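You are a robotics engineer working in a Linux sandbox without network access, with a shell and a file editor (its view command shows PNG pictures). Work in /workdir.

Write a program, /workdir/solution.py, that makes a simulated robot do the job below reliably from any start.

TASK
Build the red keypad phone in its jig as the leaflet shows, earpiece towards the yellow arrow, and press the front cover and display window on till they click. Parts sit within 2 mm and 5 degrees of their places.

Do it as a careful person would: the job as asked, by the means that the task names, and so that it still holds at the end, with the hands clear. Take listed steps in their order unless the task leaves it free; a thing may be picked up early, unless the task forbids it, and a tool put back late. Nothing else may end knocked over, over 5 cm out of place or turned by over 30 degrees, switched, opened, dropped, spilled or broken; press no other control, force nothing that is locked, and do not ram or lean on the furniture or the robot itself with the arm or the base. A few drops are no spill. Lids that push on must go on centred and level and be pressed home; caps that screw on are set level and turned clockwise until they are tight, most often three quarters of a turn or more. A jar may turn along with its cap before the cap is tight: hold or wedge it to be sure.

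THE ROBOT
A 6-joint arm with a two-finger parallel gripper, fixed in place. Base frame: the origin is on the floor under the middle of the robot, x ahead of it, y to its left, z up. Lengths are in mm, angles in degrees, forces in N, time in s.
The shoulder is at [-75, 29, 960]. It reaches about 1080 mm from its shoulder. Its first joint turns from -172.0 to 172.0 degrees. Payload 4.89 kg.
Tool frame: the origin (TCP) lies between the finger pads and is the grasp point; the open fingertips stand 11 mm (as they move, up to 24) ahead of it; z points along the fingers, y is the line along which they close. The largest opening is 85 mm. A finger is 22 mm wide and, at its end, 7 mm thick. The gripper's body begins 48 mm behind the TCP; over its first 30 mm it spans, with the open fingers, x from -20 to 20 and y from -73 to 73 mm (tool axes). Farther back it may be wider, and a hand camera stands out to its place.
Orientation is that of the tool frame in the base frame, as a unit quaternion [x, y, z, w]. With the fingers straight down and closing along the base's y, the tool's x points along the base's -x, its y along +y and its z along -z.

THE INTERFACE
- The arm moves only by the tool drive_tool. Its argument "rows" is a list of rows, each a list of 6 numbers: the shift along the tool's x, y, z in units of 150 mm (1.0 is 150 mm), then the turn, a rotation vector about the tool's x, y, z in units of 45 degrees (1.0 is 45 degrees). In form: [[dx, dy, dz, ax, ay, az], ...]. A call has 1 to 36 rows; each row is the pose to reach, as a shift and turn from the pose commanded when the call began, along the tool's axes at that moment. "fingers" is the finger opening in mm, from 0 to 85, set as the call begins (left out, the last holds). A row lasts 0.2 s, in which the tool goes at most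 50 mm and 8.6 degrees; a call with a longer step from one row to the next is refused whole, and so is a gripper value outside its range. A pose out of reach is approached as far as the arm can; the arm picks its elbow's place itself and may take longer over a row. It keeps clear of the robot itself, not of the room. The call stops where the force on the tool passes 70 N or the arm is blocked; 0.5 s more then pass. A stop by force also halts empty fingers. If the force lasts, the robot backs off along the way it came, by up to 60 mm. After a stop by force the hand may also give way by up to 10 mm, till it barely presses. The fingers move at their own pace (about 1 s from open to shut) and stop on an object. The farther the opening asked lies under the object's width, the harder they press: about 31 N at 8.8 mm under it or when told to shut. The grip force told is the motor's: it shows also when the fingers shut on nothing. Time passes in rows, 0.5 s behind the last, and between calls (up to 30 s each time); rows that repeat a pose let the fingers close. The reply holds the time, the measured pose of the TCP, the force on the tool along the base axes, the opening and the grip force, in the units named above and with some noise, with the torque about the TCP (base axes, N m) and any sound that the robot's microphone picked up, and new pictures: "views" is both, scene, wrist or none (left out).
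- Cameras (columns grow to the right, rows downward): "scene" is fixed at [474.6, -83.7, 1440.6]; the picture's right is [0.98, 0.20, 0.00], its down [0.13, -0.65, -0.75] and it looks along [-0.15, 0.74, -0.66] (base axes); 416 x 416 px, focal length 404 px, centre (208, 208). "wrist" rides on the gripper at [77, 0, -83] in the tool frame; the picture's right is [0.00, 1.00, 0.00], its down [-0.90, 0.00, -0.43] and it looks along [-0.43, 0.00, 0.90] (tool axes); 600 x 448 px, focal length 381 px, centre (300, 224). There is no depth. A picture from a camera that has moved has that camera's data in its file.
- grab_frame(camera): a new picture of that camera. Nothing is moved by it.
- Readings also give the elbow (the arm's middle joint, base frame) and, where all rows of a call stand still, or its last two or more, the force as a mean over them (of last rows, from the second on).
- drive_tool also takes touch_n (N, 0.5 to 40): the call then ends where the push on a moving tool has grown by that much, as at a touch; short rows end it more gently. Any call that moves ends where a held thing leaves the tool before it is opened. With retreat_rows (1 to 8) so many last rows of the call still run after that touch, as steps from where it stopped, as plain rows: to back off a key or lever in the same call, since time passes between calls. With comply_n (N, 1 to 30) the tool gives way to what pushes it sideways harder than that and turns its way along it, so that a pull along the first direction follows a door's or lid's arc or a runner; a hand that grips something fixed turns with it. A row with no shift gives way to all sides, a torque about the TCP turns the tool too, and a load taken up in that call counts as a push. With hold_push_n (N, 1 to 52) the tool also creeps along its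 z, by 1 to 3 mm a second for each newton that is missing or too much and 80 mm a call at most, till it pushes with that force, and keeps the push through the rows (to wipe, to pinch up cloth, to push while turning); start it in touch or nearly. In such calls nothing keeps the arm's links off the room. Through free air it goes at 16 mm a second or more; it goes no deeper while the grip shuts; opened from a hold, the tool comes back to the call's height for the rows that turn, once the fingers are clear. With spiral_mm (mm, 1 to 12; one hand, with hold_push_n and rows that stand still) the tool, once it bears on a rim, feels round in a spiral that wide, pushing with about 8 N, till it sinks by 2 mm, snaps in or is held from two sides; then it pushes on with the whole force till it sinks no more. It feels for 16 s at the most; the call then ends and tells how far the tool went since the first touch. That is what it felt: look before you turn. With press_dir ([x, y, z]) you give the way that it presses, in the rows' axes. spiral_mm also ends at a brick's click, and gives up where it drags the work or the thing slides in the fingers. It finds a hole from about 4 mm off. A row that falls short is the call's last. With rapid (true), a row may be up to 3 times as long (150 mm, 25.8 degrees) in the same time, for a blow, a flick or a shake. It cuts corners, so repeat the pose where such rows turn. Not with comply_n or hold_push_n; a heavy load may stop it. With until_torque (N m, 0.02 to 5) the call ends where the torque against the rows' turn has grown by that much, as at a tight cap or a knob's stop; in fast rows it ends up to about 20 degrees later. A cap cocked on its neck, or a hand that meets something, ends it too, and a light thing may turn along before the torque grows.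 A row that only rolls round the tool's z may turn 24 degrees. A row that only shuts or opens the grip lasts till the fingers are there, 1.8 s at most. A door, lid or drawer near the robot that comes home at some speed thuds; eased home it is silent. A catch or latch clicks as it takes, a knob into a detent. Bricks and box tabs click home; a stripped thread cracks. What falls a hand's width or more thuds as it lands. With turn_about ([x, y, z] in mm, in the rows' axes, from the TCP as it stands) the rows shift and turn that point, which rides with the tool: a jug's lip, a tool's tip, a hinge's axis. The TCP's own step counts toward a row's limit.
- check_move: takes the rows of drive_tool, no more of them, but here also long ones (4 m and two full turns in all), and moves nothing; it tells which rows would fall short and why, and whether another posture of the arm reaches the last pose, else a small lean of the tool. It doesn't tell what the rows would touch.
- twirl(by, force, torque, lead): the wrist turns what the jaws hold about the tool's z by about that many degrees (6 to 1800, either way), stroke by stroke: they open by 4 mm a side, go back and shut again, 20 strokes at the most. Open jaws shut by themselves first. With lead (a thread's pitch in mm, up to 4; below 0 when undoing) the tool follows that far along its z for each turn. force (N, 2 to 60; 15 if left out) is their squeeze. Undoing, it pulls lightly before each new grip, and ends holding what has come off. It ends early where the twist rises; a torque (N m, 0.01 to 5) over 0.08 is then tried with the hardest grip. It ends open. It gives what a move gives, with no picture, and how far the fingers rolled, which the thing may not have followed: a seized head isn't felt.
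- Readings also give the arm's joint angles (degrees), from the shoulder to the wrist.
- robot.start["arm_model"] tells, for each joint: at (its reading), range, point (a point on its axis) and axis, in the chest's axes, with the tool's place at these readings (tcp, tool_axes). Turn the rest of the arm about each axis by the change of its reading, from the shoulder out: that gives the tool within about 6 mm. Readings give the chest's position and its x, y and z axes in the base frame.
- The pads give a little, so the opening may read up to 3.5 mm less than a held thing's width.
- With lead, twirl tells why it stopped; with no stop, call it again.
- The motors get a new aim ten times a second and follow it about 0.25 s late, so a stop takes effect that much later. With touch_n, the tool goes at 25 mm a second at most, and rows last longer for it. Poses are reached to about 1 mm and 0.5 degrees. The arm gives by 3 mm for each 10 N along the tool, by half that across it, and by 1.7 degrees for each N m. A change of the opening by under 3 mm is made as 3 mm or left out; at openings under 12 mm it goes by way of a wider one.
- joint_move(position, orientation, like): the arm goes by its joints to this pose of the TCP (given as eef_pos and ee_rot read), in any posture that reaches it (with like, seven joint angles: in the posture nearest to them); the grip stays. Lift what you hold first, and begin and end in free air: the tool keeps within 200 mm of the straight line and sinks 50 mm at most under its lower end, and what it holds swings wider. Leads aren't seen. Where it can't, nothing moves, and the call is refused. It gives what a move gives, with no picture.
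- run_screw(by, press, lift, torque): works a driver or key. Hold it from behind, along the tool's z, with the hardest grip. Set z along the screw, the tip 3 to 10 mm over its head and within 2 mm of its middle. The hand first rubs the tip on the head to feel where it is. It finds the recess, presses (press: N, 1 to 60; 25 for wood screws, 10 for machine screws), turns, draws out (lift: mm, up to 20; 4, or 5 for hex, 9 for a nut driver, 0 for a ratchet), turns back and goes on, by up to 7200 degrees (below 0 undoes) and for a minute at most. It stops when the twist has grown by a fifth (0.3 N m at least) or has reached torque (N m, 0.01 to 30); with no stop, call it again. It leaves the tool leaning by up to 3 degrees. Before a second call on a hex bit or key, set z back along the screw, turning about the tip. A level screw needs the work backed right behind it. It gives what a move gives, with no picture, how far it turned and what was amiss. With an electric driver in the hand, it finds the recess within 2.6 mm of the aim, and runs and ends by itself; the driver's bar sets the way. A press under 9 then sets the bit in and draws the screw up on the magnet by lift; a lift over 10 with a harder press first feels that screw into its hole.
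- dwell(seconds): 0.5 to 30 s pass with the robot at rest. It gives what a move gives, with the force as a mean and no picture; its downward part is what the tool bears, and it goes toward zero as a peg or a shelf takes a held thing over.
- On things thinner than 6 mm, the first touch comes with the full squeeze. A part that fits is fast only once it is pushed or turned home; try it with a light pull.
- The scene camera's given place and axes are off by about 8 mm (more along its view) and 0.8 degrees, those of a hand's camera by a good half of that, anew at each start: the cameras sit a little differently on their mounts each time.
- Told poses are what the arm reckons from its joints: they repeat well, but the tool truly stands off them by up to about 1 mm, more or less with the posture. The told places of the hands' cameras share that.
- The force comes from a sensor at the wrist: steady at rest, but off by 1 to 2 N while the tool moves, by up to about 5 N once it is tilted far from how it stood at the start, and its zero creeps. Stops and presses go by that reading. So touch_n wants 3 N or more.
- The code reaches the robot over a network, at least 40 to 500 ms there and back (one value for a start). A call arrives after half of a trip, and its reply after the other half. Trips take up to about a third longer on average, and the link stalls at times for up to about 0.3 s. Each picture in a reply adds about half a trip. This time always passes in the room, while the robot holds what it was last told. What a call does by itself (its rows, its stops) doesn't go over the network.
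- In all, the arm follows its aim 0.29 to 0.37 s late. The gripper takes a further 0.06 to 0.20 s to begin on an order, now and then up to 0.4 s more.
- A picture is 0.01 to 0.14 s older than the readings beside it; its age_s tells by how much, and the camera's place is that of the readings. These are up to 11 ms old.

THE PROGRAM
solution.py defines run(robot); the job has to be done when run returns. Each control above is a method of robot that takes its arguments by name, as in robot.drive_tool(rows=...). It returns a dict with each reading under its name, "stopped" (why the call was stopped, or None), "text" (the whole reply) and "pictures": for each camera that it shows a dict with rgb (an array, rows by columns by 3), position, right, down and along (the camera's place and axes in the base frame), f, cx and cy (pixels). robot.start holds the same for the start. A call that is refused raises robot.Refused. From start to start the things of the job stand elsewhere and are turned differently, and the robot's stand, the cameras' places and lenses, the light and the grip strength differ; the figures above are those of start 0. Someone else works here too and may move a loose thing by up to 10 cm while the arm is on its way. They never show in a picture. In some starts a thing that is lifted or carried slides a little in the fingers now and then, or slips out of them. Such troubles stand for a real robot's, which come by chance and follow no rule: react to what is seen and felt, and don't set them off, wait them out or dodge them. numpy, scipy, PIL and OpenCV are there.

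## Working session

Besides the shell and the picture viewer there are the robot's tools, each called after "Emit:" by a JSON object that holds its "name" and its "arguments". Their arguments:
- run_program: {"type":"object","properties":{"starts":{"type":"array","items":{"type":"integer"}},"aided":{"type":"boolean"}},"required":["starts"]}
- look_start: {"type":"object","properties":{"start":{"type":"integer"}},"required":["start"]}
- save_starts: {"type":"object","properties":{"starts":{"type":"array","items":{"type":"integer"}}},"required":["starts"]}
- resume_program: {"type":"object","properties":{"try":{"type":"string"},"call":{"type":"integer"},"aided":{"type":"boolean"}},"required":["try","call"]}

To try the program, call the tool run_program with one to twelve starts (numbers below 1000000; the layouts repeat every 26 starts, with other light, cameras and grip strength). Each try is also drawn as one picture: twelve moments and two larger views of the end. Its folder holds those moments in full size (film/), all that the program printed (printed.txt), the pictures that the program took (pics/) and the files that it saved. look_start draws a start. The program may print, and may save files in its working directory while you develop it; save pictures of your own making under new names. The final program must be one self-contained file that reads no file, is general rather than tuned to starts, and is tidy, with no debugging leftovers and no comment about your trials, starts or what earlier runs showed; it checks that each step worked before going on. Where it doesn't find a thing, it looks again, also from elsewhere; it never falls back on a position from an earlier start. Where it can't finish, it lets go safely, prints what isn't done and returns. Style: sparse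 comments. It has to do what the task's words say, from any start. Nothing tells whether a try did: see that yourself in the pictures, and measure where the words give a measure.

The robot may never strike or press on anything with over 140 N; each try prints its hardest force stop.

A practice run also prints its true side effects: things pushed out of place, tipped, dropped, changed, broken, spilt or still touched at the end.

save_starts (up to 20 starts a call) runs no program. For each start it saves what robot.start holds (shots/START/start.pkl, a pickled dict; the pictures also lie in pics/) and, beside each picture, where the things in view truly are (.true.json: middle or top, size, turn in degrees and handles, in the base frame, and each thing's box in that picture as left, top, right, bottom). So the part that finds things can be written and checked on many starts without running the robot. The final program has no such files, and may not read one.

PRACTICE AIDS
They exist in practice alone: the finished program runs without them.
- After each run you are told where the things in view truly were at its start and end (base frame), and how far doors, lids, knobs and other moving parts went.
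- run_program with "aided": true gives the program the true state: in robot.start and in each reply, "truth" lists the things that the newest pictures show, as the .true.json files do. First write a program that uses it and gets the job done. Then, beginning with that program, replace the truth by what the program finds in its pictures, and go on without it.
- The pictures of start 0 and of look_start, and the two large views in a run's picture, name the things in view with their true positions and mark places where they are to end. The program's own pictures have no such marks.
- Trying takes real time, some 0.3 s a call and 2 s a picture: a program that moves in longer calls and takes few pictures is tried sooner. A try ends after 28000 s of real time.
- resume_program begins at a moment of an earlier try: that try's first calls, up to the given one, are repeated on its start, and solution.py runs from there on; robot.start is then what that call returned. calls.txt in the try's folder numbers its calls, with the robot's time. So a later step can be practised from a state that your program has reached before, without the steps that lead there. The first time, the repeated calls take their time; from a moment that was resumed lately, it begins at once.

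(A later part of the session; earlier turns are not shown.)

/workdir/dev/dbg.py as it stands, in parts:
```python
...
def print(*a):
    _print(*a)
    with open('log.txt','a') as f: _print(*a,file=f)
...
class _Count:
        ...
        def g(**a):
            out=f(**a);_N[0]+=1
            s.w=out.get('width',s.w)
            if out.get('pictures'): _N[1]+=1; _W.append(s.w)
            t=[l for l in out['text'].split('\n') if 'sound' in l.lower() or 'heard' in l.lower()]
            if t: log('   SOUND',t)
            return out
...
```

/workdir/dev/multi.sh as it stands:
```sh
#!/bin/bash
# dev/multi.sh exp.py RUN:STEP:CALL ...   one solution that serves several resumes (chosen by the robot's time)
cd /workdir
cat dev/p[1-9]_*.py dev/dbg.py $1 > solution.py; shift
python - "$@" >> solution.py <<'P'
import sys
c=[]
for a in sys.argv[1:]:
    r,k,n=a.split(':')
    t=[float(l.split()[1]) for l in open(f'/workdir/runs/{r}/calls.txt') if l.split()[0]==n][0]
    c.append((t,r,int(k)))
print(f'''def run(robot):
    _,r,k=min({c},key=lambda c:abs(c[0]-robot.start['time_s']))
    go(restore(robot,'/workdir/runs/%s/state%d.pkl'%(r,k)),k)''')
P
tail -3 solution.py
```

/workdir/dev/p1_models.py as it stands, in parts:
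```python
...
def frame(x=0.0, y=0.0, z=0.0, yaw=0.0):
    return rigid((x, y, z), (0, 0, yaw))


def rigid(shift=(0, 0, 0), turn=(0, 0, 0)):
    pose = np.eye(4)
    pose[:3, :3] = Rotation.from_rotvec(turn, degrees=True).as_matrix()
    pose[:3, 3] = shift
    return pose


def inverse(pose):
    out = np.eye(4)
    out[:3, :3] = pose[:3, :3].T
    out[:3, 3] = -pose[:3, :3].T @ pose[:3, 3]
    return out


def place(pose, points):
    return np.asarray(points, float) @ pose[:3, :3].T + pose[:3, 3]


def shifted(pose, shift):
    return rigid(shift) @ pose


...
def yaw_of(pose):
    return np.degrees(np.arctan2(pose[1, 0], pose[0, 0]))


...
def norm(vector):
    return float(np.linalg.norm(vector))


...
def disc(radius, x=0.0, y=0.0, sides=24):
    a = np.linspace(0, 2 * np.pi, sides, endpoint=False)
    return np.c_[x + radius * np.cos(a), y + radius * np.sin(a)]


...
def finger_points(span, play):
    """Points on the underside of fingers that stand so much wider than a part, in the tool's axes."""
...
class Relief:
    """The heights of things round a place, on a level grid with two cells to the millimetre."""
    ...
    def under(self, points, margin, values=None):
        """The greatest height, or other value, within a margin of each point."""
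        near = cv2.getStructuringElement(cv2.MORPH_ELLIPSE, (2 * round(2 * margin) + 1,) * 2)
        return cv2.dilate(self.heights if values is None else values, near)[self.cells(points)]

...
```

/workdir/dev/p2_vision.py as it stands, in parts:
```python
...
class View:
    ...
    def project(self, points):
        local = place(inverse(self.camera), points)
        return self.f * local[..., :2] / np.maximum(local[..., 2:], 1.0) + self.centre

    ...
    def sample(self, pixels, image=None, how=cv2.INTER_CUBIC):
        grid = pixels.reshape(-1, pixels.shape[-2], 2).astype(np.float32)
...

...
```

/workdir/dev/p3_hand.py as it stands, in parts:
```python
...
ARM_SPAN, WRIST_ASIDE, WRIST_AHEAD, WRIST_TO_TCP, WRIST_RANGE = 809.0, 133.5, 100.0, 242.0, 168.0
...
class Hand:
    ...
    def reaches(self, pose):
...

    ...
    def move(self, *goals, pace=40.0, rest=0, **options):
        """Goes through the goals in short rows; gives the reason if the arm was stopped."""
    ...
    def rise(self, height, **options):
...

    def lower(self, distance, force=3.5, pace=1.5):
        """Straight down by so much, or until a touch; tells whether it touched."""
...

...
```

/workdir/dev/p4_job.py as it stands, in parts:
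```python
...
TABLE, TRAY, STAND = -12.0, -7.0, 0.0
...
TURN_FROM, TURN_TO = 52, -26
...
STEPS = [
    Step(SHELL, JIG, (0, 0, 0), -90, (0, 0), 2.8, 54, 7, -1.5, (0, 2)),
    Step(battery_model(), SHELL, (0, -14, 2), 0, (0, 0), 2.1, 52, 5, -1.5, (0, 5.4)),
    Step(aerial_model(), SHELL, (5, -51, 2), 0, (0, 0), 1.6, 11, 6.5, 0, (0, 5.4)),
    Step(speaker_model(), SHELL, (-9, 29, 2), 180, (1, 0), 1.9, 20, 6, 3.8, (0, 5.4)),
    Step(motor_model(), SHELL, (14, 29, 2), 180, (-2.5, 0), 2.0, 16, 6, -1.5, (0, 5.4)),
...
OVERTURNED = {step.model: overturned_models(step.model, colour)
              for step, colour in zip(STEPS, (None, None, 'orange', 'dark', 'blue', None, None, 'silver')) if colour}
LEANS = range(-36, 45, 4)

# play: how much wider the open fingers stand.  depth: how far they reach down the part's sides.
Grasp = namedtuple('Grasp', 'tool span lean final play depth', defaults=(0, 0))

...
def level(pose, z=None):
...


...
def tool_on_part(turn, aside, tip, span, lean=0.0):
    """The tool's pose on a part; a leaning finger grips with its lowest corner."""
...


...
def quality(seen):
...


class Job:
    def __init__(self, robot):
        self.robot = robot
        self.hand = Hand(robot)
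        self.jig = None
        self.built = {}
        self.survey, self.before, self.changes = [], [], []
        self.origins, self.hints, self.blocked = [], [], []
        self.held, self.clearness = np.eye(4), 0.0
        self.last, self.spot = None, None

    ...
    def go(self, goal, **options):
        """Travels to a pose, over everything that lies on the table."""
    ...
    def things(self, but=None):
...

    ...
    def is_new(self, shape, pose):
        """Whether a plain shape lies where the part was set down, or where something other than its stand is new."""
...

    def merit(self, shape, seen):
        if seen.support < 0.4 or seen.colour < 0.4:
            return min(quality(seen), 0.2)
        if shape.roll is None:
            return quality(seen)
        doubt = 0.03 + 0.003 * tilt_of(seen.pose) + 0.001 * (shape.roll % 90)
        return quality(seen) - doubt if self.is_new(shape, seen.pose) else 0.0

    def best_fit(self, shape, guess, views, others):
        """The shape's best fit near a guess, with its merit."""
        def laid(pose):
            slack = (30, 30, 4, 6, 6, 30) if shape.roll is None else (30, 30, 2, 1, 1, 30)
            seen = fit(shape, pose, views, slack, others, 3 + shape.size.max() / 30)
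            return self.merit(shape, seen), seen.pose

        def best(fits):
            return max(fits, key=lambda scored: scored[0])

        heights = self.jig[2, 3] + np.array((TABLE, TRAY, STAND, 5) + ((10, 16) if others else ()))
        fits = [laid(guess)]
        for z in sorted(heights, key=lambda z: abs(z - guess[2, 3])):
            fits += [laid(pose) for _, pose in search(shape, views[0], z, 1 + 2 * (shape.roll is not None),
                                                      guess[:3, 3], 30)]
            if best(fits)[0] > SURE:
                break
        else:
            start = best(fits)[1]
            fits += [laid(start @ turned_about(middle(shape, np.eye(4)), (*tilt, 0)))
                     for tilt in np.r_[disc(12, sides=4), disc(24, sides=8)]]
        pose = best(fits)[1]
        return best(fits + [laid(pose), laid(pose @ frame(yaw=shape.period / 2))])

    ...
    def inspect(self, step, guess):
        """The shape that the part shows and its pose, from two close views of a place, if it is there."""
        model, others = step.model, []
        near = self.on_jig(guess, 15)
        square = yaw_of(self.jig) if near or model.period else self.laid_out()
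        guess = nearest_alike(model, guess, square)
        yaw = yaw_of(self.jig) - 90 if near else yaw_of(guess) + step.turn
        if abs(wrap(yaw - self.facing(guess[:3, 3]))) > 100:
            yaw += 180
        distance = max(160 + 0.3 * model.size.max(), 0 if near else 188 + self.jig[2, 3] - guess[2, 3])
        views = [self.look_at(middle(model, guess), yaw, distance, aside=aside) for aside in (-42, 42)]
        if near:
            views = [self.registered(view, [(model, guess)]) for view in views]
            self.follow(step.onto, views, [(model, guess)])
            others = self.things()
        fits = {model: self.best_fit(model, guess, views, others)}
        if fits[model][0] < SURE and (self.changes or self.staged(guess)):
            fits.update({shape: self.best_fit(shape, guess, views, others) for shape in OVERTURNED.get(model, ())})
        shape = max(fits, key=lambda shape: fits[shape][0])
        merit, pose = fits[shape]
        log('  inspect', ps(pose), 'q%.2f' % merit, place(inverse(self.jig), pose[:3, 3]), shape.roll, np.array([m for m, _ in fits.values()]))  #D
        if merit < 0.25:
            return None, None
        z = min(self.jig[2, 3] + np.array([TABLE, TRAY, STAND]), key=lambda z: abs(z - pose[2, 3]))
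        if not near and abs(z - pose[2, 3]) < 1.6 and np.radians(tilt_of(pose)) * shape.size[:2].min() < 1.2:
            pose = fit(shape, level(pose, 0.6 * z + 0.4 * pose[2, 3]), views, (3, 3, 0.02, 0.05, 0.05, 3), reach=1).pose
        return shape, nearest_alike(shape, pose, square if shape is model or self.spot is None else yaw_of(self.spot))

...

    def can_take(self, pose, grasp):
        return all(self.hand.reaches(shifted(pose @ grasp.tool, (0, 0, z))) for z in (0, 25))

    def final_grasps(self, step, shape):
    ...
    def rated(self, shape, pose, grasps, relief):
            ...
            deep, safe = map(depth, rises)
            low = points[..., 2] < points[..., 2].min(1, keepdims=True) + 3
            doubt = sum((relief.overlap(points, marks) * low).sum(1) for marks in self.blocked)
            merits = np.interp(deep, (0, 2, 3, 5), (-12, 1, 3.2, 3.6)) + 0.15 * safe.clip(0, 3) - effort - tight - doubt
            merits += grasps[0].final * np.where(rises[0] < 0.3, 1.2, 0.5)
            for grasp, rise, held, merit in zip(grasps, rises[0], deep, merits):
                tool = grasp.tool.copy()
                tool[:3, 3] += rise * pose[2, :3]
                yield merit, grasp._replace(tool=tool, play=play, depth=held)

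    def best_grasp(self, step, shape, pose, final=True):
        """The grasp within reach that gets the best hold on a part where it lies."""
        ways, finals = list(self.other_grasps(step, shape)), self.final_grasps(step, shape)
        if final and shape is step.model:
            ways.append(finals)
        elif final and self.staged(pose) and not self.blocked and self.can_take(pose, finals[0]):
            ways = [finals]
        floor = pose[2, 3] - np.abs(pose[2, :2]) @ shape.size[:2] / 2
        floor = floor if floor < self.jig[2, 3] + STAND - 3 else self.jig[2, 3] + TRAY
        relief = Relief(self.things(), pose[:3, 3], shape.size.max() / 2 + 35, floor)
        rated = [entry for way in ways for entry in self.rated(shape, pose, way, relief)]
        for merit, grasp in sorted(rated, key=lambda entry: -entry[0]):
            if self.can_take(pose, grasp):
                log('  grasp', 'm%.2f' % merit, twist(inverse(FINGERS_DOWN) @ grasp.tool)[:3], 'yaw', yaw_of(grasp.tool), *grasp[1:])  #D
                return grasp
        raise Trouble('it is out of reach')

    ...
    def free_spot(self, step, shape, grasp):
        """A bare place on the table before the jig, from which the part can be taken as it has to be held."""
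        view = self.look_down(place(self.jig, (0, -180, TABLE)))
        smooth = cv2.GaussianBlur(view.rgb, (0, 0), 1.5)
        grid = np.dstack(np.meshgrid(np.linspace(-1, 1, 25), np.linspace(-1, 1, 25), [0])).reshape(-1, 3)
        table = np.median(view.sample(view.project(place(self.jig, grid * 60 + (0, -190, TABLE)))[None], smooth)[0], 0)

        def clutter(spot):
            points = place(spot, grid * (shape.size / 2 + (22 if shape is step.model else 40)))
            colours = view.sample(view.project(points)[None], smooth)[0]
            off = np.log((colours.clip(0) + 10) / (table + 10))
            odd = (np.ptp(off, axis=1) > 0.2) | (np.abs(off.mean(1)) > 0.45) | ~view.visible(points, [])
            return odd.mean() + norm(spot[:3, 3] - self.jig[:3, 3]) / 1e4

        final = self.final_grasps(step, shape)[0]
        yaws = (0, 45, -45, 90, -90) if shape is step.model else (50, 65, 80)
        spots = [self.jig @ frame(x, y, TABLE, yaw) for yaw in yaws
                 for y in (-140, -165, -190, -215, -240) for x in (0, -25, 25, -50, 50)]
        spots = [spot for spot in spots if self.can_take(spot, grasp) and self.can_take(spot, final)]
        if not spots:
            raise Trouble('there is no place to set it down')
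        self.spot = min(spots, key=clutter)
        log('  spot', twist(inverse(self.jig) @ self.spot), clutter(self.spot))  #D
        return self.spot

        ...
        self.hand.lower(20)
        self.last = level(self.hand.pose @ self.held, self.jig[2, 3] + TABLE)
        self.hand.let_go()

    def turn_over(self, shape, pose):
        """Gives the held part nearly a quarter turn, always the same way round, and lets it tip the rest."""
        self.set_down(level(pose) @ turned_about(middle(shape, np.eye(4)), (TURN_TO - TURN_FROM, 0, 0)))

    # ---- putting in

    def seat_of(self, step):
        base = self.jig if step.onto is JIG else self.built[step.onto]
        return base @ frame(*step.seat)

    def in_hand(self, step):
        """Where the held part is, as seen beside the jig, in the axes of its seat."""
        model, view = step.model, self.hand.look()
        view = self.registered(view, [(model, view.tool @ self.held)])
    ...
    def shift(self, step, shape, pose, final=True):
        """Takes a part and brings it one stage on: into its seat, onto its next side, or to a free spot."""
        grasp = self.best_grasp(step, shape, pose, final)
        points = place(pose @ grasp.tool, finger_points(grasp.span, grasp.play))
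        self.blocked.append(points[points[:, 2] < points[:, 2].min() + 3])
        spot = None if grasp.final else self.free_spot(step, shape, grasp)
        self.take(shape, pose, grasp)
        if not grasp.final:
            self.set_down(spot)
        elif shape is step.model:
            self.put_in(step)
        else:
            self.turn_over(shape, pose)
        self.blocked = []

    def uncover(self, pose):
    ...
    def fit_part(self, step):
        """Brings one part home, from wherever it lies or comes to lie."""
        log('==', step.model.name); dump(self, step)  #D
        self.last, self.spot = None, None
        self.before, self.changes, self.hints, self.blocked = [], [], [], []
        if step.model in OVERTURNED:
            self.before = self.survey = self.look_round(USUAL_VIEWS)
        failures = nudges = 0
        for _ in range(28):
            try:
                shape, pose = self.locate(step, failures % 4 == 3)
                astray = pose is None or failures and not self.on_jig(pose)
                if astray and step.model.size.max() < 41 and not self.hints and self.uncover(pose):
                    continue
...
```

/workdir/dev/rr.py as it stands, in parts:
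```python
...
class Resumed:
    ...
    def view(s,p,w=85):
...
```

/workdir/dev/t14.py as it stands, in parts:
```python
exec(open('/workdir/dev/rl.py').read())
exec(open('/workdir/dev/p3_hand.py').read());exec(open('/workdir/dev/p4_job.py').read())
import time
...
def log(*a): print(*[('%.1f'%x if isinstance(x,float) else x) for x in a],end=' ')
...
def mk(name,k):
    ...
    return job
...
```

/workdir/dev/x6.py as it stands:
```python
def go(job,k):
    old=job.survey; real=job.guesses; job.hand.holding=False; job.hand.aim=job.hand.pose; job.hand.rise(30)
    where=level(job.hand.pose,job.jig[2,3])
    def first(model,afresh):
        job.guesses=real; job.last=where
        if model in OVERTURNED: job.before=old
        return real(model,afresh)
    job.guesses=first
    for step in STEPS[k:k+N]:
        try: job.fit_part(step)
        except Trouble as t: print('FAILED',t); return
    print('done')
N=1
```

View /workdir/start0/pics/000_scene.png

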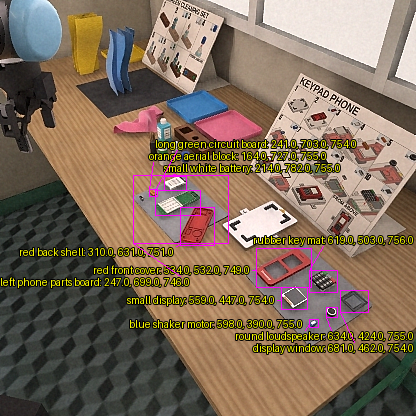

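```bash
cd /workdir; cat > dev/sub.py <<'E'
def sub(p,pairs):
    p='/workdir/dev/'+p
    s=open(p).read()
    for a,b in pairs:
        assert s.count(a)==1,(p,a,s.count(a))
        s=s.replace(a,b)
    open(p,'w').write(s)
E
python - <<'E'
exec(open('dev/sub.py').read())
sub('p4_job.py',[
('''LEANS = range(-36, 45, 4)
''','''LEANS = range(-36, 45, 4)
SQUARE = np.array([(x, y, 0) for x, y in product(np.linspace(-1, 1, 25), repeat=2)])
'''),
('''Grasp = namedtuple('Grasp', 'tool span lean final play depth', defaults=(0, 0))''',
 '''Grasp = namedtuple('Grasp', 'tool span lean final play depth merit', defaults=(0, 0, 0))'''),
('''        self.origins, self.hints, self.blocked = [], [], []
''','''        self.origins, self.hints, self.blocked, self.drags = [], [], [], []
'''),
('''    def merit(self, shape, seen):
        if seen.support < 0.4 or seen.colour < 0.4:
            return min(quality(seen), 0.2)
        if shape.roll is None:
            return quality(seen)
''','''    def expected(self, step, pose):
        """Whether a part lies on its stand or by its seat."""
        return self.last is None or any(norm(pose[:3, 3] - where[:3, 3]) < 5
                                        for where in (self.origins[-1], self.seat_of(step)))

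    def merit(self, step, shape, seen):
        if seen.support < 0.4 or seen.colour < 0.4:
            return min(quality(seen), 0.2)
        if shape.roll is None:
            likely = shape not in OVERTURNED or self.expected(step, seen.pose) or self.is_new(shape, seen.pose)
            return quality(seen) if likely else quality(seen) - 0.14
'''),
('def best_fit(self, shape, guess, views, others):','def best_fit(self, step, shape, guess, views, others):'),
('return self.merit(shape, seen), seen.pose','return self.merit(step, shape, seen), seen.pose'),
('fits = {model: self.best_fit(model, guess, views, others)}','fits = {model: self.best_fit(step, model, guess, views, others)}'),
('''            fits.update({shape: self.best_fit(shape, guess, views, others) for shape in OVERTURNED.get(model, ())})
''','''            for shape in OVERTURNED.get(model, ()):
                fits[shape] = self.best_fit(step, shape, guess, views, others)
'''),
('''    def can_take(self, pose, grasp):
        return all(self.hand.reaches(shifted(pose @ grasp.tool, (0, 0, z))) for z in (0, 25))
''','''    def can_work(self, tool):
        """Whether the arm reaches a pose and the air above it, with wrist and camera clear of the leaflet."""
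        _, y, z = place(inverse(self.jig) @ tool, ((0, 0, -WRIST_TO_TCP), (95, 0, -65))).T
        clear = (y + (70, 0) < 110 + 0.7 * z).all()
        return clear and all(self.hand.reaches(shifted(tool, (0, 0, up))) for up in (0, 25))

    def can_take(self, pose, grasp):
        return self.can_work(pose @ grasp.tool)
'''),
('''                yield merit, grasp._replace(tool=tool, play=play, depth=held)
''','''                yield grasp._replace(tool=tool, play=play, depth=held, merit=merit)

    def relief_round(self, shape, pose):
        floor = pose[2, 3] - np.abs(pose[2, :2]) @ shape.size[:2] / 2
        floor = floor if floor < self.jig[2, 3] + STAND - 3 else self.jig[2, 3] + TRAY
        return Relief(self.things(), pose[:3, 3], shape.size.max() / 2 + 35, floor)
'''),
('''        floor = pose[2, 3] - np.abs(pose[2, :2]) @ shape.size[:2] / 2
        floor = floor if floor < self.jig[2, 3] + STAND - 3 else self.jig[2, 3] + TRAY
        relief = Relief(self.things(), pose[:3, 3], shape.size.max() / 2 + 35, floor)
        rated = [entry for way in ways for entry in self.rated(shape, pose, way, relief)]
        for merit, grasp in sorted(rated, key=lambda entry: -entry[0]):
            if self.can_take(pose, grasp):
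                log('  grasp', 'm%.2f' % merit, twist''','''        relief = self.relief_round(shape, pose)
        rated = [grasp for way in ways for grasp in self.rated(shape, pose, way, relief)]
        for grasp in sorted(rated, key=lambda grasp: -grasp.merit):
            if self.can_take(pose, grasp):
                log('  grasp', twist'''),
('''        grid = np.dstack(np.meshgrid(np.linspace(-1, 1, 25), np.linspace(-1, 1, 25), [0])).reshape(-1, 3)
        table = np.median(view.sample(view.project(place(self.jig, grid * 60 + (0, -190, TABLE)))[None], smooth)[0], 0)
''','''        points = place(self.jig, SQUARE * 60 + (0, -190, TABLE))
        table = np.median(view.sample(view.project(points)[None], smooth)[0], 0)
'''),
('''            points = place(spot, grid * (shape''','''            points = place(spot, SQUARE * (shape'''),
('''    # ---- putting in
''','''    def drag(self, shape, pose):
        """Slides a part that gives no hold towards more room, under the shut fingertips; tells whether it could."""
        hand, relief = self.hand, self.relief_round(shape, pose)
        top = place(pose, (0, 0, shape.size[2]))
        in_vain = self.drags + [(marks.mean(0) - top) * 15 / shape.size.max() for marks in self.blocked]

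        def crowding(way):
            heights = [(relief.under(points, 0.5) - points[:, 2]).clip(0, 3).mean()
                       for points in (place(pose, SQUARE * (shape.size / 2 + margin)) + share * way
                                      for margin, share in ((0, 0.3), (0, 0.6), (0, 1), (12, 1)))]
            return sum(heights) + sum(max(0, way @ old) for old in in_vain) / 150

        ways = sorted(place(level(self.jig, 0), np.pad(disc(15, sides=8), ((0, 0), (0, 1)))) - (*self.jig[:2, 3], 0), key=crowding)
        tools = [frame(*top, yaw_of(self.jig)) @ tool_on_part(turn, (0, 0), 0, 0, lean) @ frame(x)
                 for lean, x in ((0, 0), (0, 7), (0, -7), (20, 3), (40, 0)) for turn in range(0, 360, 30)]
        for way, tool in product(ways[:3], tools):
            points = place(tool, finger_points(0, 0)) + np.linspace(0, way, 4)[:, None]
            if (relief.under(points, 1) < points[..., 2] - 0.5).all() and self.can_work(tool):
                log('  drag', self.jig[:3, :3].T @ way, ps(tool))  #D
                self.drags.append(way)
                self.go(shifted(tool, (0, 0, 12)), fingers=0, rest=3)
                if hand.lower(15, pace=1):
                    hand.move(shifted(hand.aim, (0, 0, -0.5)), shifted(hand.aim, way - (0, 0, 0.5)), pace=2, rest=1, touch_n=12)
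                    log('  dragged', hand.pose[:3, 3] - tool[:3, 3], hand.reading['ft_force'])  #D
                hand.rise(16, pace=6)
                return True
        return False

    # ---- putting in
'''),
('''        """Takes a part and brings it one stage on: into its seat, onto its next side, or to a free spot."""
        grasp = self.best_grasp(step, shape, pose, final)
''','''        """Takes a part and brings it one stage on: into its seat, onto its next side, or to a free spot."""
        grasp = self.best_grasp(step, shape, pose, final)
        stuck = grasp.merit < 2 and not (grasp.final and shape.roll is not None)
        if (stuck and len(self.drags) <= len(self.blocked) + 1 or len(self.blocked) > 2 * len(self.drags) + 2) and self.drag(shape, pose):
            return
'''),
('''            self.turn_over(shape, pose)
        self.blocked = []
''','''            self.turn_over(shape, pose)
        self.blocked, self.drags = [], []
'''),
('''        self.before, self.changes, self.hints, self.blocked = [], [], [], []
''','''        self.before, self.changes, self.hints, self.blocked, self.drags = [], [], [], [], []
'''),
])
E
cat >> dev/t14.py <<'E'
E
cat > /tmp/t.py <<'E'
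__name__='x'
exec(open('/workdir/dev/t14.py').read())
def dcase(name,k,x,y,z,yaw,roll=None,tilt=(0,0,0),n=1,blocked=0):
    job=mk(name,k);step=STEPS[k];shape=step.model if roll is None else OVERTURNED[step.model][roll]
    pose=job.jig@frame(x,y,z,yaw)@rigid(turn=tilt)
    job.go=lambda *a,**k:None;job.hand.lower=lambda *a,**k:False;job.hand.rise=lambda *a,**k:None
    print(shape.name[:8],(x,y,z),end='');g=job.best_grasp(step,shape,pose);print()
    if blocked: p=place(pose@g.tool,finger_points(g.span,g.play));job.blocked.append(p[p[:,2]<p[:,2].min()+3])
    for i in range(n):
        t=time.process_time();print(job.drag(shape,pose),'%.1fs'%(time.process_time()-t))
def ps(p): return '[%7.2f %7.2f %7.2f | %5.2f %5.2f %7.2f]'%(*p[:3,3],np.degrees(np.arcsin(p[2,1])),-np.degrees(np.arcsin(p[2,0])),yaw_of(p))
dcase('033_start31',7,-68.15,17.4,-12.4,9,n=3)
dcase('033_start37',5,-68.5,-.4,-5.6,0,tilt=(0,-16.2,0),n=4)
dcase('033_start37',5,-68.5,-.4,-5.6,0,tilt=(0,-16.2,0),n=2,blocked=1)
dcase('024_start15',4,56.4,-26.5,-12,78,0,n=3)
dcase('024_start6',3,3.7,49.45,2,0,0,n=3)
dcase('033_start34',7,-44,30,0,0,0,n=1)
dcase('033_start34',7,-32,10,0,90,0,n=2)
dcase('033_start34',7,0,-20,9.5,30,None,n=2)
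dcase('033_start34',7,0,-4,9.5,0,None,n=2)
dcase('033_start34',4,0,19,2,0,None,n=2)
E
python /tmp/t.py
```

```text
earpiece (-68.15, 17.4, -12.4)  grasp [ -0.   -6.3 -27.4] yaw -90.0 16.0 0 False 3 1.0 -5.9 
  drag [-10.6  10.6   0. ] [ 500.87  725.21  768.03 |  0.00 -0.00  -44.98] True 0.1s
  drag [10.6 10.6  0. ] [ 495.91  730.15  768.03 |  0.00 -0.00  135.02] True 0.1s
  drag [-15.   0.  -0.] [ 500.87  725.21  768.03 |  0.00 -0.00  -44.98] True 0.1s
circuit  (-68.5, -0.4, -5.6)  grasp [  1.1  -0.  -23.5] yaw -90.0 48 0 True 3 1.6 -1.1 
  drag [-10.6  10.6  -0. ] [ 417.00  713.64  774.99 |  0.00 -0.00  -45.13] True 0.2s
  drag [-10.6 -10.6   0. ] [ 417.00  713.64  774.99 |  0.00 -0.00  -45.13] True 0.2s
  drag [10.6 10.6 -0. ] [ 417.00  713.64  774.99 |  0.00 -0.00 -135.13] True 0.2s
  drag [ 10.6 -10.6   0. ] [ 417.00  713.64  774.99 |  0.00 -0.00 -135.13] True 0.2s
circuit  (-68.5, -0.4, -5.6)  grasp [  1.1  -0.  -23.5] yaw -90.0 48 0 True 3 1.6 -1.1 
  drag [  0. -15.   0.] [ 417.00  713.64  774.99 |  0.00 -0.00  -45.13] True 0.2s
  drag [-0. 15. -0.] [ 417.00  713.64  774.99 |  0.00 -0.00  -45.13] True 0.2s
shaker m (56.4, -26.5, -12)  grasp [ -0.   11.4 -27.6] yaw 90.0 15.8 0 False 6 2.2 1.4 
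  drag [ 10.6 -10.6   0. ] [ 421.35  600.96  769.31 |  0.00 -0.00  -45.25] True 0.1s
  drag [15. -0.  0.] [ 421.35  600.96  769.31 |  0.00 -0.00  -45.25] True 0.1s
  drag [  0. -15.  -0.] [ 421.35  600.96  769.31 |  0.00 -0.00  -45.25] True 0.1s
loudspea (3.7, 49.45, 2)  grasp [  3.4   5.9 -28.7] yaw 120.0 20.0 36 False 3 0.6 -8.8 
  drag [-15.  -0.  -0.] [ 469.69  660.98  787.85 |  0.00 -20.00  -45.15] True 0.1s
  drag [15.  0.  0.] [ 469.69  660.98  787.85 |  0.00 -20.00  -45.15] True 0.1s
  drag [-0. 15. -0.] [ 469.69  660.98  787.85 |  0.00 -20.00  -45.15] True 0.1s
earpiece (-44, 30, 0)  grasp [ -4.7   0.  -25.6] yaw -0.0 7.8 -4 False 11 3.2 3.5 
  drag [-15.   0.  -0.] [ 520.55  789.32  780.12 |  0.00 -0.00  164.95] True 0.1s
earpiece (-32, 10, 0)  grasp [ -0.   -9.3 -24.8] yaw 90.0 15.8 0 False 11 3.4 3.4 
  drag [-15.   0.  -0.] [ 516.69  769.84  780.13 |  0.00 -0.00  134.95] True 0.1s
  drag [  0. -15.  -0.] [ 516.69  769.84  780.13 |  0.00 -0.00  134.95] True 0.1s
earpiece (0, -20, 9.5)  grasp [  0.    0.  -24.9] yaw 0.0 8.0 0 False 3 3.4 3.5 
  drag [-10.6 -10.6  -0. ] [ 523.02  721.04  789.64 |  0.00 -0.00  -45.05] True 0.1s
  drag [ 10.6 -10.6  -0. ] [ 523.02  721.04  789.64 |  0.00 -0.00  -45.05] True 0.1s
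earpiece (0, -4, 9.5)  grasp [  0.    9.4 -24.8] yaw -90.0 16.0 0 False 6 3.4 3.1 
  drag [  0. -15.  -0.] [ 529.39  727.40  789.63 |  0.00 -0.00 -135.05] True 0.1s
  drag [ 10.6 -10.6  -0. ] [ 529.39  727.40  789.63 |  0.00 -0.00 -135.05] True 0.1s
shaker m (0, 19, 2)  grasp [ -0.    5.1 -30.3] yaw -90.0 9.0 -24 False 11 0.2 -11.0 
  drag [10.6 10.6  0. ] [ 552.11  748.19  786.84 |  0.00 -20.00  -15.05] True 0.1s
  drag [10.6 10.6  0. ] [ 552.11  748.19  786.84 |  0.00 -20.00  -15.05] True 0.1s
```

```bash
cd /workdir; python - <<'E'
exec(open('dev/sub.py').read())
sub('p4_job.py',[
('''        ways = sorted(place(level(self.jig, 0), np.pad(disc(15, sides=8), ((0, 0), (0, 1)))) - (*self.jig[:2, 3], 0), key=crowding)
''','''        ways = sorted(disc(15, sides=8) @ level(self.jig)[:3, :2].T, key=crowding)
'''),
('''                    hand.move(shifted(hand.aim, (0, 0, -0.5)), shifted(hand.aim, way - (0, 0, 0.5)), pace=2, rest=1, touch_n=12)
''','''                    start = shifted(hand.aim, (0, 0, -0.5))
                    hand.move(start, shifted(start, way), pace=2, rest=1, touch_n=12)
'''),
('''        grasp = self.best_grasp(step, shape, pose, final)
        stuck = grasp.merit < 2 and not (grasp.final and shape.roll is not None)
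        if (stuck and len(self.drags) <= len(self.blocked) + 1 or len(self.blocked) > 2 * len(self.drags) + 2) and self.drag(shape, pose):
            return
''','''        self.blocked = [marks for marks in self.blocked if norm(marks.mean(0) - pose[:3, 3]) < shape.size.max() + 20]
        grasp = self.best_grasp(step, shape, pose, final)
        poor = grasp.merit < 2 and grasp.lean != TURN_FROM
        due = len(self.blocked) + 2 if poor else (len(self.blocked) - 1) // 2
        if len(self.drags) < due and self.drag(shape, pose):
            return
'''),
])
E
grep -n "DROP" -A2 runs/033_start31/log.txt | tail -3; grep -n "DROP" -A2 runs/033_start34/log.txt | tail -3;  grep -n "DROP" -A2 runs/033_start37/log.txt | tail -3; dev/multi.sh dev/x6.py 033_start31:7:374 033_start34:7:467 033_start37:5:338
```

```text
196:c372 p125   DROP [-70.27  16.26  24.16  -7.7  -13.69  -1.19]
197-earpiece: it slipped on purpose
198-c374 p125   TROUBLE [ 500.40  735.40  799.00 | -13.86 -7.54 -136.81]
247:c465 p154   DROP [-28.54  34.33  24.17  -1.62   1.49  -3.87]
248-earpiece: it slipped on purpose
249-c467 p154   TROUBLE [ 543.60  779.80  801.90 |  1.23  2.29 -139.27]
156:c336 p113   DROP [-28.37  -0.38  24.    -0.62   2.86   3.38]
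157-circuit board: it slipped on purpose
158-c338 p113   TROUBLE [ 446.60  683.70  796.30 |  2.96 -0.42 -131.06]
def run(robot):
    _,r,k=min([(750.9, '033_start31', 7), (950.6, '033_start34', 7), (727.4, '033_start37', 5)],key=lambda c:abs(c[0]-robot.start['time_s']))
    go(restore(robot,'/workdir/runs/%s/state%d.pkl'%(r,k)),k)
```

```bash
cd /workdir; sed -i 's/    old=job.survey; real/    job.origins=[frame()]; old=job.survey; real/' dev/x6.py; dev/multi.sh dev/x6.py 033_start31:7:374 033_start34:7:467 033_start37:5:338
```

```text
def run(robot):
    _,r,k=min([(750.9, '033_start31', 7), (950.6, '033_start34', 7), (727.4, '033_start37', 5)],key=lambda c:abs(c[0]-robot.start['time_s']))
    go(restore(robot,'/workdir/runs/%s/state%d.pkl'%(r,k)),k)
```

Emit:
{"name": "resume_program", "arguments": {"try": "033_start31", "call": 374}}

```text
start 31: the program ran to its end; ended at 821 s after 43 calls; force stops 0; side effects: none; picture: runs/034_start31/film.png
truly, at the start (base frame, mm): red back shell middle [362.0, 576.0, 746.0], turned 82.0 degrees; small white battery middle [342.0, 890.0, 755.0], turned -45.0 degrees; orange aerial block middle [289.0, 837.0, 755.0], turned -45.0 degrees; long green circuit board middle [366.0, 810.0, 754.0], turned -45.0 degrees; small display middle [649.0, 438.0, 754.0], turned -31.0 degrees; silver earpiece middle [265.0, 812.0, 754.0], turned -45.0 degrees; rubber key mat middle [692.0, 509.0, 756.0], turned -31.0 degrees; red front cover middle [603.0, 513.0, 749.0], turned -31.0 degrees; display window middle [764.0, 485.0, 754.0], turned -31.0 degrees
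truly, at the end (base frame, mm): red back shell middle [537.0, 664.0, 758.0], turned -45.0 degrees; long green circuit board middle [538.0, 665.0, 762.0], turned -45.0 degrees; small display middle [555.0, 681.0, 764.0], turned -45.0 degrees; silver earpiece middle [577.0, 700.0, 764.0], turned -45.0 degrees; rubber key mat middle [692.0, 509.0, 756.0], turned -31.0 degrees; red front cover middle [603.0, 513.0, 749.0], turned -31.0 degrees; display window middle [764.0, 485.0, 754.0], turned -31.0 degrees; keypad phone leaflet middle [709.0, 870.0, 873.0], turned -49.0 degrees; left phone parts board middle [371.0, 805.0, 746.0], turned -45.0 degrees; right phone parts board middle [667.0, 480.0, 746.0], turned -31.0 degrees; blue pump cap middle [283.0, 916.0, 753.0], turned -45.0 degrees; green swab tube middle [221.0, 889.0, 777.0], turned -45.0 degrees; white spray pump middle [243.0, 956.0, 758.0], turned -45.0 degrees
done
```

Emit:
{"name": "resume_program", "arguments": {"try": "033_start34", "call": 467}}

```text
start 34: the program ran to its end; ended at 1490 s after 252 calls; force stops 0; side effects: none; picture: runs/035_start34/film.png
truly, at the start (base frame, mm): red back shell middle [370.0, 704.0, 750.0], turned 137.0 degrees; small white battery middle [322.0, 931.0, 755.0], turned -48.0 degrees; round loudspeaker middle [741.0, 501.0, 755.0], turned -48.0 degrees; orange aerial block middle [266.0, 880.0, 755.0], turned -48.0 degrees; blue shaker motor middle [704.0, 468.0, 755.0], turned -48.0 degrees; long green circuit board middle [341.0, 850.0, 754.0], turned -48.0 degrees; small display middle [666.0, 526.0, 754.0], turned -48.0 degrees; rubber key mat middle [728.0, 581.0, 756.0], turned -48.0 degrees; red front cover middle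 [619.0, 614.0, 749.0], turned -30.0 degrees; display window middle [789.0, 537.0, 754.0], turned -48.0 degrees
truly, at the end (base frame, mm): red back shell middle [537.0, 735.0, 758.0], turned -45.0 degrees; long green circuit board middle [537.0, 736.0, 762.0], turned -45.0 degrees; small display middle [554.0, 753.0, 764.0], turned -45.0 degrees; silver earpiece middle [575.0, 772.0, 764.0], turned 135.0 degrees; rubber key mat middle [728.0, 581.0, 756.0], turned -48.0 degrees; red front cover middle [619.0, 614.0, 749.0], turned -30.0 degrees; display window middle [789.0, 537.0, 754.0], turned -48.0 degrees; keypad phone leaflet middle [767.0, 809.0, 873.0], turned -42.0 degrees; left phone parts board middle [346.0, 845.0, 746.0], turned -48.0 degrees; right phone parts board middle [695.0, 561.0, 746.0], turned -48.0 degrees; green swab tube middle [221.0, 960.0, 777.0], turned -45.0 degrees
earpiece: the fingers missed it
earpiece: the fingers missed it
earpiece: the fingers missed it
earpiece: the fingers missed it
earpiece: it is no longer where it was seen
earpiece: it is no longer where it was seen
earpiece: it is no longer where it was seen
earpiece: the fingers missed it
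earpiece: it is no longer where it was seen
earpiece: it is no longer where it was seen
earpiece: it is no longer where it was seen
done
```

Emit:
{"name": "resume_program", "arguments": {"try": "033_start37", "call": 338}}

```text
start 37: the program ran to its end; ended at 1037 s after 148 calls; force stops 0; side effects: none; picture: runs/036_start37/film.png
truly, at the start (base frame, mm): red back shell middle [300.0, 657.0, 750.0], turned -75.0 degrees; small white battery middle [283.0, 886.0, 755.0], turned -47.0 degrees; round loudspeaker middle [553.0, 365.0, 755.0], turned -54.0 degrees; orange aerial block middle [229.0, 834.0, 755.0], turned -47.0 degrees; blue shaker motor middle [513.0, 336.0, 755.0], turned -54.0 degrees; long green circuit board middle [304.0, 805.0, 754.0], turned -47.0 degrees; small display middle [481.0, 397.0, 754.0], turned -54.0 degrees; rubber key mat middle [548.0, 446.0, 756.0], turned -54.0 degrees; red front cover middle [466.0, 484.0, 749.0], turned -54.0 degrees; display window middle [604.0, 397.0, 754.0], turned -54.0 degrees
truly, at the end (base frame, mm): red back shell middle [467.0, 664.0, 758.0], turned -45.0 degrees; long green circuit board middle [467.0, 663.0, 762.0], turned -45.0 degrees; small display middle [481.0, 397.0, 754.0], turned -54.0 degrees; rubber key mat middle [548.0, 446.0, 756.0], turned -54.0 degrees; red front cover middle [466.0, 484.0, 749.0], turned -54.0 degrees; display window middle [604.0, 397.0, 754.0], turned -54.0 degrees; left phone parts board middle [309.0, 801.0, 746.0], turned -47.0 degrees; keypad phone leaflet middle [616.0, 856.0, 873.0], turned -43.0 degrees; right phone parts board middle [513.0, 429.0, 746.0], turned -54.0 degrees
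circuit board: something is in the way of the fingers
circuit board: the fingers missed it
circuit board: the fingers missed it
circuit board: something is in the way of the fingers
circuit board: the fingers missed it
done
```

```bash
cd /workdir; for r in 034_start31 035_start34 036_start37; do echo "#### $r"; grep -v '  base\|hits\|held\|spot\|before\|TROUBLE' runs/$r/log.txt | cut -c1-150 | head -36; done
```

```text
#### 034_start31
c0 p0   resync [-0.82 76.28  4.71 13.91  7.71  0.62]
c1 p0 == earpiece
c11 p5   inspect [ 500.92  724.81  740.88 |  3.37 -0.42  144.56] q0.41 [-67.83  17.16 -11.37] None [0.41]
c11 p5   grasp [ -0.    -6.29 -26.71] yaw -90.00 16.00 0 False 3 1.60 -1.99
c11 p5   drag [-10.61  10.61   0.  ] [ 500.98  725.09  768.67 |  0.00 -0.00  -44.98]
c14 p5   dragged [-0.18 14.71 -0.67] [0.6, -1.6, 2.6]
c19 p7   inspect [ 500.49  739.81  740.63 |  1.51  0.82  143.82] q0.40 [-78.74  27.47 -11.62] None [0.4]
c19 p7   grasp [  0.    -3.8  -25.22] yaw -90.00 16 0 True 6 3.20 4.73
c23 p8   at False high -0.21
c25 p9   gripped 15.80 19.60 [-0.19 -0.04 -0.38 -0.01 -0.06  0.02] s0.67 c0.92 v0.81
c33 p12   down [-0.2, 0.0, 1.1]
c40 p15   inspect [ 575.62  699.57  762.03 |  0.42 -0.19  135.31] q0.62 [ 2.84 52.09  9.85] None [0.62]
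c40 p15   CHECK [ 0.23 -0.19  0.14 -0.36  0.18  0.2 ]
c42 p15   FEEL -0.47
done
#### 035_start34
c0 p0   resync [-12.49  27.24   1.97  -1.16  -2.29   4.32]
c1 p0 == earpiece
c11 p5   inspect [ 564.09  795.45  763.52 | -17.96  8.26  135.07] q0.18 [-23.64  61.63  11.6 ] None [0.18]
c17 p8   inspect [ 563.29  794.35  764.13 |  9.57  2.79  134.82] q0.20 [-23.43  60.29  12.21] None [0.2]
c21 p10   inspect [ 526.77  744.29  767.63 | -10.12 12.01  128.66] q0.18 [-13.8   -0.92  15.68] None [0.18]
c25 p12   inspect [ 595.16  766.61  761.19 |  1.45  2.06  137.96] q0.20 [18.72 63.25  9.29] None [0.2]
c31 p15   traces [(6.9, [12.0, -40.0, -0.0]), (6.5, [-17.0, 23.0, 0.0]), (6.3, [20.0, -33.0, -0.0]), (6.2, [-215.0, -100.0, -0.0]), (6.1, [-9.0, 21.0,
c35 p17   inspect [ 544.27  722.40  759.52 | -1.51  0.13  135.04] q0.42 [14.05 -4.    7.58] 90 [0.16 0.39 0.42 0.36 0.32]
c35 p17   grasp [  0.01   5.36 -29.72] yaw -90.00 15.80 4 False 11 2.80 2.95
c41 p19   at False high -0.01
c42 p19   missed 13.20 0.10
earpiece: the fingers missed it
c48 p21   inspect [ 529.11  749.42  760.71 |  0.09  1.31  135.20] q0.41 [-15.78   4.37   8.77] None [0.41]
c48 p21   grasp [-14.93   0.01 -28.07] yaw 0.00 8.00 0 False 11 0.40 -9.85
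c54 p23   at False high 0.03
c55 p23   missed 4.80 0.10
earpiece: the fingers missed it
c61 p25   inspect [ 532.09  752.51  760.11 | -0.41  0.14   45.58] q0.41 [-15.86   8.65   8.17] 45 [0.38 0.3  0.38 0.41 0.35]
c61 p25   grasp [ -4.05   0.02 -31.09] yaw 180.00 8.34 -16 False 11 2.80 2.78
c67 p27   at False high -0.41
c68 p27   missed 4.80 0.00
earpiece: the fingers missed it
c80 p32   inspect [ 546.18  724.24  756.29 |  0.46  0.10  134.50] q0.50 [14.1  -1.35  4.35] 90 [0.3  0.37 0.5  0.37 0.46]
c80 p32   grasp [  0.01   0.07 -33.94] yaw 0.00 4.00 0 False 11 0.00 -12.21
c86 p34   at False high 0.18
c87 p34   missed 0.00 20.90
earpiece: the fingers missed it
c93 p36   inspect [ 524.41  747.06  755.14 |  0.05  0.17  135.19] q0.56 [-17.43  -0.63   3.19] 90 [0.35 0.36 0.56 0.4  0.4 ]
c93 p36   grasp [  4.05   0.01 -37.04] yaw -0.00 4.00 -16 False 11 0.00 -12.32
earpiece: it is no longer where it was seen
c103 p40   inspect [ 546.48  724.59  755.79 | -0.03  0.04  134.78] q0.56 [14.07 -0.89  3.86] 90 [0.36 0.29 0.56 0.37 0.41]
c103 p40   grasp [ 21.75  -0.   -29.19] yaw -0.00 4.00 -36 False 11 0.00 -12.60
earpiece: it is no longer where it was seen
c113 p44   inspect [ 527.38  746.34  763.71 | -4.21  3.16  133.33] q0.40 [-14.83   0.96  11.76] None [0.4]
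c113 p44   grasp [  0.05  -4.78 -25.78] yaw -90.00 16.00 0 False 11 2.60 1.65
c113 p44   drag [-10.61 -10.61  -0.01] [ 527.01  746.30  791.88 |  0.00 -0.00  -45.05]
#### 036_start37
c0 p0   resync [ 38.25 -29.05   1.59  -2.     2.87 -94.06]
c1 p0 == circuit board
c5 p2   inspect [ 417.81  712.86  746.98 | -0.18 -16.28  -45.06] q0.46 [-68.49  -0.37  -5.58] None [0.46]
c5 p2   grasp [  1.05  41.66 -23.25] yaw 90.00 48.00 0 False 3 2.00 0.89
c5 p2   drag [-10.61  10.61  -0.01] [ 417.03  713.66  775.00 |  0.00 -0.00  -45.13]
c8 p2   dragged [-0.23 14.44  2.2 ] [-0.3, -0.3, 0.0]
c13 p4   inspect [ 418.23  716.83  746.75 | -0.10 -15.10  -45.06] q0.44 [-71.01   2.73  -5.82] None [0.44]
c13 p4   grasp [  0.97  35.71 -23.24] yaw 90.00 48.00 0 False 3 2.00 0.92
c13 p4   drag [ -0.   -15.     0.01] [ 417.50  717.58  774.79 |  0.00 -0.00  -45.13]
c16 p4   dragged [-10.4  -10.68   2.21] [0.1, 0.9, 2.6]
c21 p6   inspect [ 408.27  706.58  747.06 | -0.21 -15.41  -45.09] q0.44 [-70.77 -11.56  -5.5 ] None [0.44]
c21 p6   grasp [  0.99   0.01 -23.24] yaw -90.00 48 0 True 3 2.00 1.60
c25 p7   at True high 3.87
circuit board: something is in the way of the fingers
c31 p9   inspect [ 408.13  706.39  747.46 | -0.38 -15.44  -45.05] q0.42 [-70.74 -11.8   -5.11] None [0.42]
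c31 p9   grasp [  0.91  24.02 -22.96] yaw -90.00 48 0 True 3 2.20 1.95
c31 p9   drag [10.61 10.61 -0.  ] [ 407.39  707.17  775.49 |  0.00 -0.00 -135.13]
c34 p9   dragged [13.31  0.53  1.91] [-6.9, 1.8, 7.0]
c39 p11   inspect [ 418.64  707.73  747.90 | -0.03 -17.39  -45.14] q0.46 [-64.27  -3.41  -4.66] None [0.46]
c39 p11   grasp [  1.24   0.   -23.6 ] yaw -90.00 48 0 True 3 1.60 -1.30
c43 p12   at True high -0.22
c44 p12   missed 45.30 1.00
circuit board: the fingers missed it
c50 p14   inspect [ 419.92  706.84  748.27 | -0.13 -17.34  -44.91] q0.46 [-62.73  -3.12  -4.3 ] None [0.46]
c50 p14   grasp [  1.19  35.71 -23.45] yaw 90.00 48.00 0 False 3 1.80 -0.41
c50 p14   drag [ -0.   -15.     0.01] [ 419.08  707.69  776.27 |  0.00 -0.00  -45.13]
c53 p14   dragged [-10.58  -9.99   2.83] [0.2, 1.0, 1.8]
c58 p16   inspect [ 409.08  697.98  748.01 |  0.63 -17.11  -47.53] q0.49 [-64.1  -17.05  -4.55] None [0.49]
c58 p16   grasp [  0.92 -41.68 -22.65] yaw 90.00 48.00 0 False 3 2.60 2.30
c68 p18   at False high 0.29
c69 p18   missed 45.50 2.20
circuit board: the fingers missed it
c76 p20   inspect [ 409.05  697.65  748.12 |  0.68 -17.11  -47.64] q0.46 [-63.89 -17.32  -4.44] None [0.46]
c76 p20   grasp [  1.07  11.22 -23.29] yaw -90.00 48 2 True 3 2.20 1.89
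c76 p20   drag [-15.  -0.  -0.] [ 408.22  698.48  776.12 |  0.00 -0.00  -45.13]
c79 p20   dragged [-10.92  10.22   1.88] [0.2, -0.1, 0.2]
```

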